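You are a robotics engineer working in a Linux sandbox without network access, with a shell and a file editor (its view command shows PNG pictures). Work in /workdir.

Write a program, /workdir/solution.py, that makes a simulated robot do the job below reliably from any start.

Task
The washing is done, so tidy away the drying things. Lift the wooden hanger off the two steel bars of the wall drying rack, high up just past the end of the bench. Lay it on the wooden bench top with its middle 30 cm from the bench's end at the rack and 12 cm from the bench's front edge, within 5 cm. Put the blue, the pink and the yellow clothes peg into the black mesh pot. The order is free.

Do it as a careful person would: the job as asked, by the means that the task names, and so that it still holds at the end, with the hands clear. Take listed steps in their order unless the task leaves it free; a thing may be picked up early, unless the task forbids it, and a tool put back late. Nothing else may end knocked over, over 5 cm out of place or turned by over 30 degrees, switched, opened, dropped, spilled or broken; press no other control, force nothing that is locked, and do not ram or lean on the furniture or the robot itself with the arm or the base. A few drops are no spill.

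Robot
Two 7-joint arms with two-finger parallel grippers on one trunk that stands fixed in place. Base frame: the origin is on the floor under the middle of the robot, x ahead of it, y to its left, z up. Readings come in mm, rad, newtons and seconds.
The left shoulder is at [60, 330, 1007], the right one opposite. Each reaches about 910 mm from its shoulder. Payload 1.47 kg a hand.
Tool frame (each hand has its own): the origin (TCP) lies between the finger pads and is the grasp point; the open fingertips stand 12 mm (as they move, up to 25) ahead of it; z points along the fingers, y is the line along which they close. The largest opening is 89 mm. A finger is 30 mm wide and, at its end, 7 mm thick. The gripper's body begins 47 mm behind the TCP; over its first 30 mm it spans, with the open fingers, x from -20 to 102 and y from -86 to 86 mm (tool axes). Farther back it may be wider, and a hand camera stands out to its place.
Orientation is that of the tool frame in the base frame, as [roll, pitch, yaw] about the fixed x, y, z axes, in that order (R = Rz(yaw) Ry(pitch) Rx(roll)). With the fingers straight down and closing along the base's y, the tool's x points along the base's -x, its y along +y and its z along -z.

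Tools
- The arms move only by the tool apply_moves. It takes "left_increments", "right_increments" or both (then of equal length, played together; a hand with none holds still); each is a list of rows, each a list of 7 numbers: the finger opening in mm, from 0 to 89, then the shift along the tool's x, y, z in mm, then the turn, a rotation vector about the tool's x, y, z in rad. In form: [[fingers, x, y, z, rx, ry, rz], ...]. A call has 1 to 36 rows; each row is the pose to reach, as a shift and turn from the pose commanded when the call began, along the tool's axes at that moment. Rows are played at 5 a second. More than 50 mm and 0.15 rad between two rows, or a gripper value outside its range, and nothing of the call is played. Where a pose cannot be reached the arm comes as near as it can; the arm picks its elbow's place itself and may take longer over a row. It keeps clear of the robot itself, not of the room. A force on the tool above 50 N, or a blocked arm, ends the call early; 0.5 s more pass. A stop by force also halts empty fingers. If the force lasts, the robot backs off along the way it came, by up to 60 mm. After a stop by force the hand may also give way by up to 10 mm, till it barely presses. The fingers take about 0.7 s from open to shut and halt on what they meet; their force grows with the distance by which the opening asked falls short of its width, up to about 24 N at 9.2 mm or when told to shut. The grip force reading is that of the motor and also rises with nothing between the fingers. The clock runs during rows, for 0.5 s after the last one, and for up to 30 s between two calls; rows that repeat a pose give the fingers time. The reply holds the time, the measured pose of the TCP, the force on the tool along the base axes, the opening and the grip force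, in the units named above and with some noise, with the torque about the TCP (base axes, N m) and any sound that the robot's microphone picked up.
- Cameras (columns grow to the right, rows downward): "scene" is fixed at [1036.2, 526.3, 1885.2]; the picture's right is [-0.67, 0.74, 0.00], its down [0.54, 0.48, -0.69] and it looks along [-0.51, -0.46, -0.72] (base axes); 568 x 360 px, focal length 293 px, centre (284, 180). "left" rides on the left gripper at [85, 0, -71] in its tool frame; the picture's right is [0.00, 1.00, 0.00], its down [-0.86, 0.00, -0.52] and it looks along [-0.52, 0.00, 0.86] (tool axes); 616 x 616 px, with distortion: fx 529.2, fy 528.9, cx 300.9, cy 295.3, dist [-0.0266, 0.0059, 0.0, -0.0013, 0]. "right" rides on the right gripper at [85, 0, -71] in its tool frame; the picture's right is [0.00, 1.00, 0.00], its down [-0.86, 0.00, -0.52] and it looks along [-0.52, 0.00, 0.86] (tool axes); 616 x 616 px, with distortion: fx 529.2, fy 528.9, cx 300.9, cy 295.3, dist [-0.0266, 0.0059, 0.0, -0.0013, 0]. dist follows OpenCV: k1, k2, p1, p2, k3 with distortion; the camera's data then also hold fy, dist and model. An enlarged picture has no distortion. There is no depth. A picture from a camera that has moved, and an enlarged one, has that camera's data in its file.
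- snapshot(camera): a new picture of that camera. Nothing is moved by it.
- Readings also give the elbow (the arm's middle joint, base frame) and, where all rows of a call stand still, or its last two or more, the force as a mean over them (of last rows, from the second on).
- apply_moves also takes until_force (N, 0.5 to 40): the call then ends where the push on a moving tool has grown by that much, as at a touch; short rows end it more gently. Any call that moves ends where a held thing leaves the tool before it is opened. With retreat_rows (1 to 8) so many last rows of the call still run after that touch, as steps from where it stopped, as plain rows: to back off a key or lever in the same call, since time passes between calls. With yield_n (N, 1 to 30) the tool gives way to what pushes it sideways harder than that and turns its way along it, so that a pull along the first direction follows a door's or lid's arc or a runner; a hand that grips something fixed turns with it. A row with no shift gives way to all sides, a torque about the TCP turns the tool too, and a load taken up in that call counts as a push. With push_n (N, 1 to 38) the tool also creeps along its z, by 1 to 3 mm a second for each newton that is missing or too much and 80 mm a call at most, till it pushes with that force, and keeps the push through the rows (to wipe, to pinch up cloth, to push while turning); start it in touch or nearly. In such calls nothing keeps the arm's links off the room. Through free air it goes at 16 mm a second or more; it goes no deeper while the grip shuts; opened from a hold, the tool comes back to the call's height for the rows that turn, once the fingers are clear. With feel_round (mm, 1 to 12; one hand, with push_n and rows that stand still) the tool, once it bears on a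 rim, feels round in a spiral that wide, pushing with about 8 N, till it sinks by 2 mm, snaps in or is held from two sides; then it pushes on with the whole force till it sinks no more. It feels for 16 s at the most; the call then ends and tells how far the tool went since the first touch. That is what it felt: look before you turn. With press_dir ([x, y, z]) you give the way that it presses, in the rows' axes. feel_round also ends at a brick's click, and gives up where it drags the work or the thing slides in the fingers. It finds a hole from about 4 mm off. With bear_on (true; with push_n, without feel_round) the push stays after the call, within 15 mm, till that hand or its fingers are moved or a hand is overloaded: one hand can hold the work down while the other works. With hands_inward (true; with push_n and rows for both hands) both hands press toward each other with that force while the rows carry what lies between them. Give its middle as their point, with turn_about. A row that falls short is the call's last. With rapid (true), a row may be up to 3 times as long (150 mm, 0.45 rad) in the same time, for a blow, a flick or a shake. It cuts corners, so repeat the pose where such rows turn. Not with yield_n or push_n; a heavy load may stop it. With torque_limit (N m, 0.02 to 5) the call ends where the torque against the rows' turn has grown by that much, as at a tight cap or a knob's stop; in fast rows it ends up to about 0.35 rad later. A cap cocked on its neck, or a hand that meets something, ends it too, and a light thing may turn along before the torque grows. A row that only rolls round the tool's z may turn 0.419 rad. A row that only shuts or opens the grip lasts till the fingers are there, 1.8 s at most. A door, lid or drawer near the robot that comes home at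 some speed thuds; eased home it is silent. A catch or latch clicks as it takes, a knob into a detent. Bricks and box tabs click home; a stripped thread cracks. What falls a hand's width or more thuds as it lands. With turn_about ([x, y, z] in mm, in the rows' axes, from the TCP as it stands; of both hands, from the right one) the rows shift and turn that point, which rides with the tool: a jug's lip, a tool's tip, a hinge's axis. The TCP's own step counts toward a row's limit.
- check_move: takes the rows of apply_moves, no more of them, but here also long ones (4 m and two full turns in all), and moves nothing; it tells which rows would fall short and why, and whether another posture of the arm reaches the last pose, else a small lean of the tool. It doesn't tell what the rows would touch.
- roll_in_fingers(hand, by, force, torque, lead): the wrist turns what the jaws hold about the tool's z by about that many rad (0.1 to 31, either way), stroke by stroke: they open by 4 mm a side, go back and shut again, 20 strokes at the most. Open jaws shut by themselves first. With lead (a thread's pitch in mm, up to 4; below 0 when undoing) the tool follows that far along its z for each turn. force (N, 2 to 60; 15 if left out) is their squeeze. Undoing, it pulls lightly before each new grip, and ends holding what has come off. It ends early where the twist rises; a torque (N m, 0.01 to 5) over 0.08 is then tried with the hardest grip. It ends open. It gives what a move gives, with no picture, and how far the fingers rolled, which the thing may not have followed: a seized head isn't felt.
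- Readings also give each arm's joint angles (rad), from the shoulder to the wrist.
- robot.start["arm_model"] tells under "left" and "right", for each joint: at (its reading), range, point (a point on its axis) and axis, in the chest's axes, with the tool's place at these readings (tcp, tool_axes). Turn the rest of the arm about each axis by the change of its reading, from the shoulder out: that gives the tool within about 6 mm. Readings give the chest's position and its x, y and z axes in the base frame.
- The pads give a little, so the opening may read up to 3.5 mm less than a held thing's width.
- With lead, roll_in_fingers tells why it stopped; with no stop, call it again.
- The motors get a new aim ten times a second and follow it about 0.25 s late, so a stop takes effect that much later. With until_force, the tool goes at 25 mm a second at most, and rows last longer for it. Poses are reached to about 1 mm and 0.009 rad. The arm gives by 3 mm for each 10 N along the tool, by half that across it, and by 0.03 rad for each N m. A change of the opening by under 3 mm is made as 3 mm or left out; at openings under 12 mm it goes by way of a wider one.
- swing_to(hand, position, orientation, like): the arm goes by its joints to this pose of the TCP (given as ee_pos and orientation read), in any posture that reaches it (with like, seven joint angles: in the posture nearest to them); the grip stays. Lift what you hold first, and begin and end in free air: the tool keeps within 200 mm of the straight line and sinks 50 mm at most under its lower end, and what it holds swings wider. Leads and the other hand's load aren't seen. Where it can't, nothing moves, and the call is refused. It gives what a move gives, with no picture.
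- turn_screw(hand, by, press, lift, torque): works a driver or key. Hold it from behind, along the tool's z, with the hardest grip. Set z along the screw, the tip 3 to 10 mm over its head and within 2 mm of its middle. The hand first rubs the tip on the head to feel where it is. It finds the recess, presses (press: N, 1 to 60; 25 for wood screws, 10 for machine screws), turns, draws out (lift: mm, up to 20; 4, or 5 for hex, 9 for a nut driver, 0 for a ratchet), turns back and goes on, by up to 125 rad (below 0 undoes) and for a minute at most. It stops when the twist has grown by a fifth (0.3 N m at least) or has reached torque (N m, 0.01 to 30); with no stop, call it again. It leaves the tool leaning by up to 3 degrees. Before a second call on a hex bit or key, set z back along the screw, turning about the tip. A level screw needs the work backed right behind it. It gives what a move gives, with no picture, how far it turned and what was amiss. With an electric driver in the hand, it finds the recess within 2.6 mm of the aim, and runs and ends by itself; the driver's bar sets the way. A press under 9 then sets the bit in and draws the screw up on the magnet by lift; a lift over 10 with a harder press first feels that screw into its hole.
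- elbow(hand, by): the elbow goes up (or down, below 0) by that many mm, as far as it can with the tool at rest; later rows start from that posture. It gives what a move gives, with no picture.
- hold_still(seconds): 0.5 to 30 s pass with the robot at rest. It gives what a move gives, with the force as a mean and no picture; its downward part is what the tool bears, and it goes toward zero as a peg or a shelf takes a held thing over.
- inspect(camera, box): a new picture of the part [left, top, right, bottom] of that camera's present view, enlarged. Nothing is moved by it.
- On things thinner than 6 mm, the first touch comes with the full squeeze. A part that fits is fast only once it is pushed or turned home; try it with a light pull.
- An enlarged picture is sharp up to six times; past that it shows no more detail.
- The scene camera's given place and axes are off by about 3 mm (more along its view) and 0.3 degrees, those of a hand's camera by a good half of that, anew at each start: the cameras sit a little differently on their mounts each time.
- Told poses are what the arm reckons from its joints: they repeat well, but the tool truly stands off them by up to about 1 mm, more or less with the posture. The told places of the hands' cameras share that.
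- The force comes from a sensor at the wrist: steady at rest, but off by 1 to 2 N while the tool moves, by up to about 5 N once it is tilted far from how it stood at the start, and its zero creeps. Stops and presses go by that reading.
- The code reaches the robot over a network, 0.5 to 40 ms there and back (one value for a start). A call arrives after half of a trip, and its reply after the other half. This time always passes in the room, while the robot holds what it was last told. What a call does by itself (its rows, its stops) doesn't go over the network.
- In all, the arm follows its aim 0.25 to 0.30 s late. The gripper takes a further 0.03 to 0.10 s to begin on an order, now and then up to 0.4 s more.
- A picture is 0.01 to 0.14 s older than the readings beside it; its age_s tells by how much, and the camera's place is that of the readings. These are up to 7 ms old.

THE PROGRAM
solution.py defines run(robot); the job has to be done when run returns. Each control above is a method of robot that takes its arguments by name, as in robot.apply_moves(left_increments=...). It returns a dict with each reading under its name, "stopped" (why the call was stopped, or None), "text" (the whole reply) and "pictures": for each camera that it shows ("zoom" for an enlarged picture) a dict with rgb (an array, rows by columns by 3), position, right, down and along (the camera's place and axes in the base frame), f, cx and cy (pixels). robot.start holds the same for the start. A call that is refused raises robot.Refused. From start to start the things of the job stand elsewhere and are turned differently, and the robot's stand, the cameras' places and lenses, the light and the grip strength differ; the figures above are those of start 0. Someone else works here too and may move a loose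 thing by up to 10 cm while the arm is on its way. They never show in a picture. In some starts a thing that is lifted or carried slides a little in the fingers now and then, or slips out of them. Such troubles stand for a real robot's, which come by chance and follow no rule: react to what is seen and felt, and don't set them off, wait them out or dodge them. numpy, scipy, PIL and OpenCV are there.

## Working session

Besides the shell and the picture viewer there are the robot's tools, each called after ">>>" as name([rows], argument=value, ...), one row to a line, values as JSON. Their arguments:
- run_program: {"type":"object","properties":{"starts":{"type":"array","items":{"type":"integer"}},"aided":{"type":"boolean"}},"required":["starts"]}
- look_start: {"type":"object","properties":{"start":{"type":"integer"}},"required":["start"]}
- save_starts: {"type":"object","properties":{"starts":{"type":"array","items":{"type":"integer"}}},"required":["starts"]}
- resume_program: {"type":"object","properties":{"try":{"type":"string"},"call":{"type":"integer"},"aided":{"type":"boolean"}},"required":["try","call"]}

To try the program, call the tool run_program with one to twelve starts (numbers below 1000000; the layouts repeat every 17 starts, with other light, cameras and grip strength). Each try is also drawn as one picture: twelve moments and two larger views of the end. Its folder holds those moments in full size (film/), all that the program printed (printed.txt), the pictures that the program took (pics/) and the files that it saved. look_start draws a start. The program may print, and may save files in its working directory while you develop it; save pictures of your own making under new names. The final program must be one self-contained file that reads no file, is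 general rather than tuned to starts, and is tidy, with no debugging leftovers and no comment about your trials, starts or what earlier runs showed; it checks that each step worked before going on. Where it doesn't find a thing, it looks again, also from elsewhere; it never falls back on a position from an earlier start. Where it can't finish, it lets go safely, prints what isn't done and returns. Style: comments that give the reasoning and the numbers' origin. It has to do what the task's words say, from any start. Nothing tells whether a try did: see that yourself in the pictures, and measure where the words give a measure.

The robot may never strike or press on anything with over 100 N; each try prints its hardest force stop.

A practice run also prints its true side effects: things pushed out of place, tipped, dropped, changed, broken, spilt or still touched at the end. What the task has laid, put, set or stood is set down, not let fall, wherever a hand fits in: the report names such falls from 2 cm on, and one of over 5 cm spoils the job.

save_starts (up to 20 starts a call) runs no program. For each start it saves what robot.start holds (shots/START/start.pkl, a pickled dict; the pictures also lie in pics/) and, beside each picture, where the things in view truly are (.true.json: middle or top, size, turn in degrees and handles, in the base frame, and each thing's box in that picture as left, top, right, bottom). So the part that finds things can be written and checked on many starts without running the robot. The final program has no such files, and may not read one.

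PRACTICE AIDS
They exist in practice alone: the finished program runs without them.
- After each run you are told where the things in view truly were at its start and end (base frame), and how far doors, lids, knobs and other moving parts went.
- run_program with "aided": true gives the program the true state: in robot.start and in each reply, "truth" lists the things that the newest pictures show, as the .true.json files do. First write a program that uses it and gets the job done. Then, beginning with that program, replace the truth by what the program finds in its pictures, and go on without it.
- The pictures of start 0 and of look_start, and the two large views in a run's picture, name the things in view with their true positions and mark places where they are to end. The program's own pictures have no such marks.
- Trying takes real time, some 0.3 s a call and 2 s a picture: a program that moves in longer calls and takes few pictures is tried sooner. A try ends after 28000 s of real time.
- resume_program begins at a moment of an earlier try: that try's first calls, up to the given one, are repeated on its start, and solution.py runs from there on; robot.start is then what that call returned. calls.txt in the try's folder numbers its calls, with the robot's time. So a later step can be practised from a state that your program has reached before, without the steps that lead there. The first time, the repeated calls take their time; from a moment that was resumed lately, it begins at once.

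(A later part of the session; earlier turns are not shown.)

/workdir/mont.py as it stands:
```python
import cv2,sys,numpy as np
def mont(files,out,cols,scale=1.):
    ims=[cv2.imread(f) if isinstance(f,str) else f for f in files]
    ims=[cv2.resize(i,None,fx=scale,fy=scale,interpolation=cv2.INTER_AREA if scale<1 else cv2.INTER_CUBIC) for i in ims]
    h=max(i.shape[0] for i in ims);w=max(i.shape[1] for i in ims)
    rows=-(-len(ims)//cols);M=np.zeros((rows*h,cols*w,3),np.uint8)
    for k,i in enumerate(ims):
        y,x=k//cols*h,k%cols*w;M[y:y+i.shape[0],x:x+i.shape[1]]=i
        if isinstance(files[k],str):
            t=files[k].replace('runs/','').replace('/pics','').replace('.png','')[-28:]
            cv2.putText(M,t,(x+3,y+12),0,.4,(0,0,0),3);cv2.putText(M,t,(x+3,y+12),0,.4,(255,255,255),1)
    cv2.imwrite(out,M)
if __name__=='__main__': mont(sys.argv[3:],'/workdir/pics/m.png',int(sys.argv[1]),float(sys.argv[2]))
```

View /workdir/runs/035_start250001/film.png

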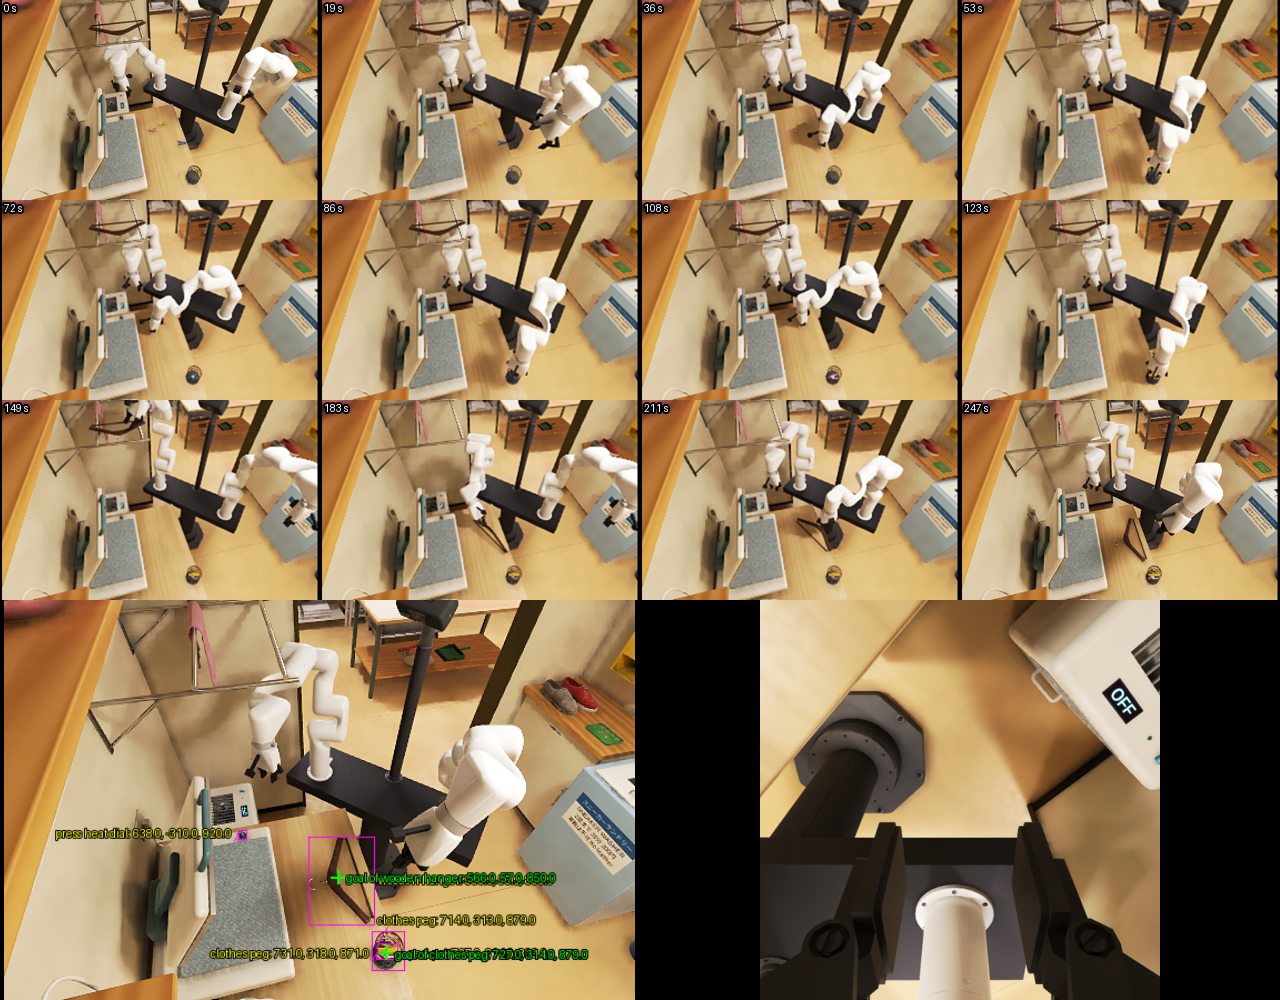

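```bash
cd /workdir && A=runs/035_start250001/pics; B=runs/035_start500003/pics; C=runs/035_start654321/pics; python3 mont.py 4 0.52 $A/111_right.png $A/124_left.png $A/140_left.png $A/149_left.png $(ls $B/0*_left.png | tail -1) $B/127_left.png $C/009_left.png $C/011_left.png $C/039_left.png $C/041_left.png $C/044_left.png $C/048_left.png; sed -n 84,98p runs/035_start250001/calls.txt
```

```text
84 166.4 s apply_moves
85 171.8 s apply_moves
86 176.5 s apply_moves
87 176.5 s snapshot
88 176.7 s snapshot
89 179.1 s apply_moves
90 182.5 s apply_moves
91 184.5 s apply_moves
92 185.6 s apply_moves
93 186.7 s apply_moves
94 190.9 s apply_moves
95 196.3 s apply_moves
96 197.5 s apply_moves
97 197.5 s snapshot
98 199.4 s apply_moves
```

View /workdir/pics/m.png

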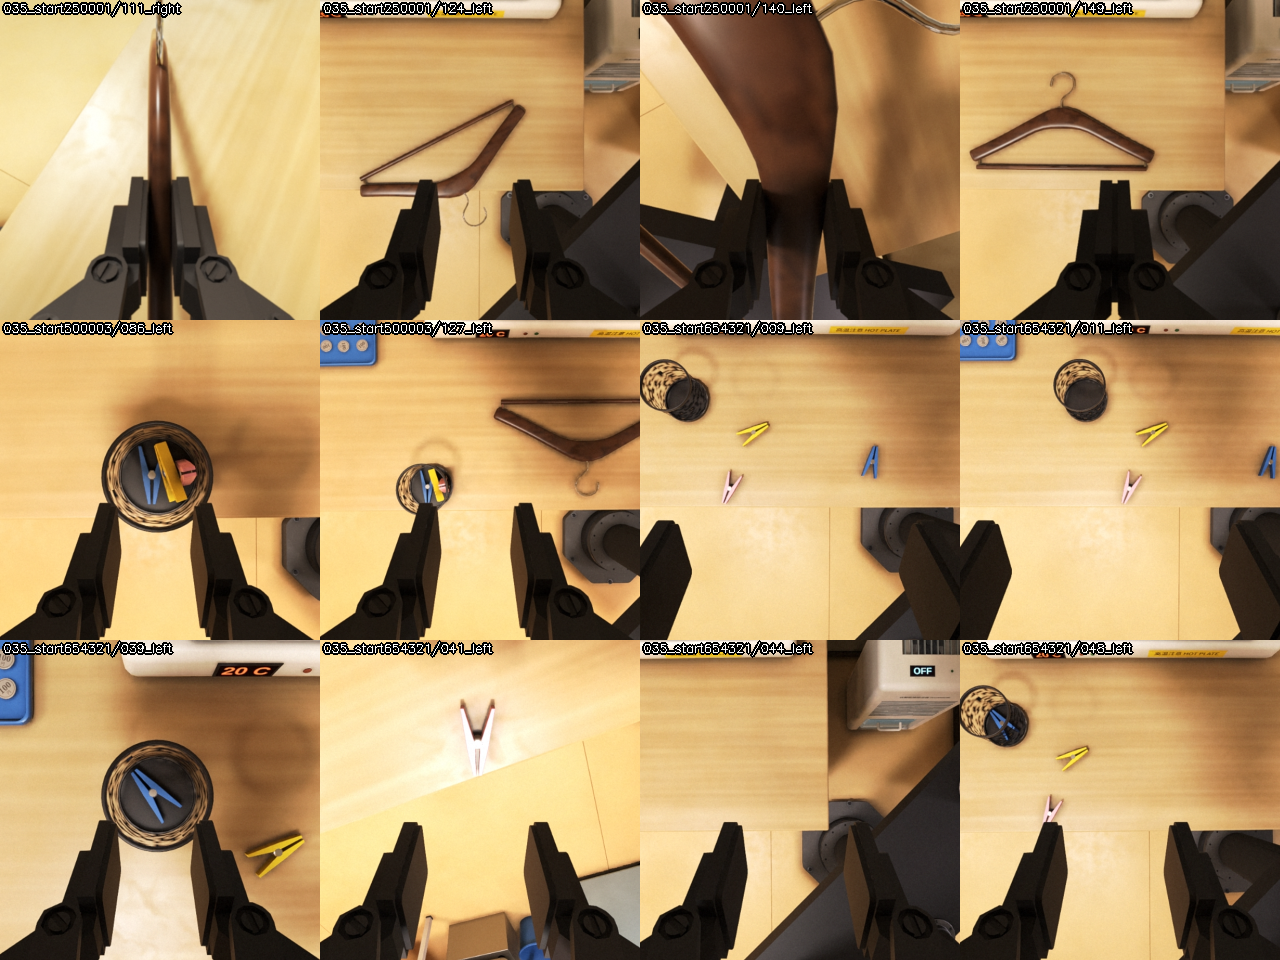

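```bash
cd /workdir && A=runs/035_start250001/pics; D=runs/035_start377777/pics; python3 mont.py 5 0.41 $A/103_right.png $A/110_right.png $A/141_left.png $A/147_left.png $(ls $D/*_right.png | tail -n +2); sed -n 104,121p runs/035_start250001/calls.txt | tr '\n' ';'; echo; for r in 016 017 018 019 020 021 022 023 024 025 026 027 028 029 030 031; do for d in runs/${r}_*; do [ -d $d ] && echo "$d $(wc -l < $d/calls.txt 2>/dev/null) $(tail -1 $d/printed.txt 2>/dev/null | cut -c1-40)"; done; done | awk '!/Done:/ || /^runs\/0(17|19|22|23|26|27|28|29|30)/'; md5sum solution.py final_034.py
```

```text
104 210.9 s apply_moves;105 210.9 s snapshot;106 216.4 s apply_moves;107 218.4 s apply_moves;108 220.3 s apply_moves;109 224.0 s apply_moves;110 224.0 s snapshot;111 230.4 s apply_moves;112 231.9 s apply_moves;113 231.9 s snapshot;114 232.1 s snapshot;115 234.2 s apply_moves;116 236.2 s apply_moves;117 237.5 s apply_moves;118 241.2 s apply_moves;119 241.2 s snapshot;120 243.1 s apply_moves;121 243.1 s snapshot;
runs/017_start3015 101 Done: the pegs are in the pot, and the h
runs/018_start4009 80 Not done: the hanger does not lie at its
runs/019_start4009 79 {'stopped': None, 'right_ee_pos': [301.7
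runs/021_start5002 167 Not done: the hanger does not lie at its
runs/022_start5002 128 Not done: the hanger does not lie at its
runs/023_start5002 133 Done: the pegs are in the pot, and the h
runs/025_start7007 230 Not done: the hanger does not lie at its
runs/025_start7010 176 Not done: the pink peg is not in the pot
runs/026_start7007 95 stopped in row 1 (right hand): the held 
runs/027_start7007 91 163.0  chest position: [0.0, -0.1, 1007.
runs/028_start7007 184 stopped (right hand): the force on the t
runs/029_start7007 183 chest axes: [[1.0, 0.0, 0.0], [0.0, 1.0,
runs/030_start5011 93 
e751469b541c7240410fc366f5263c14  solution.py
e751469b541c7240410fc366f5263c14  final_034.py
```

View /workdir/pics/m.png

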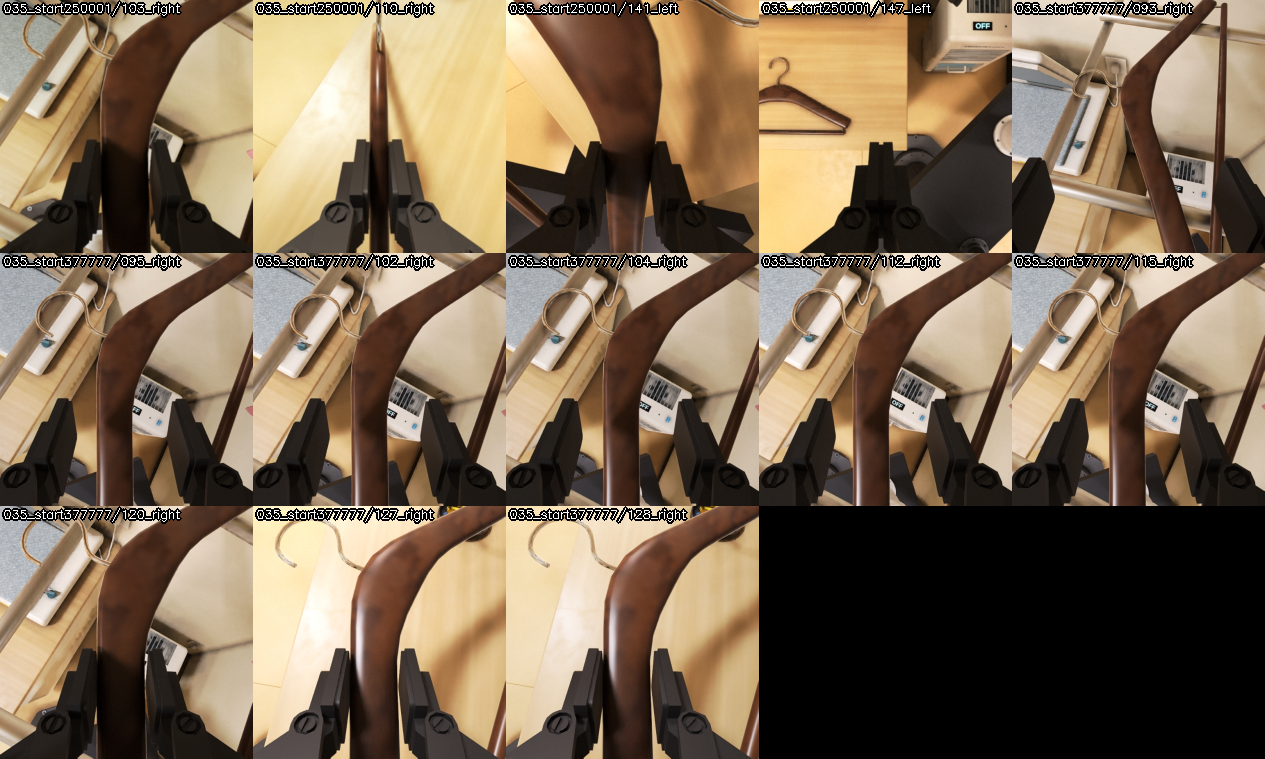

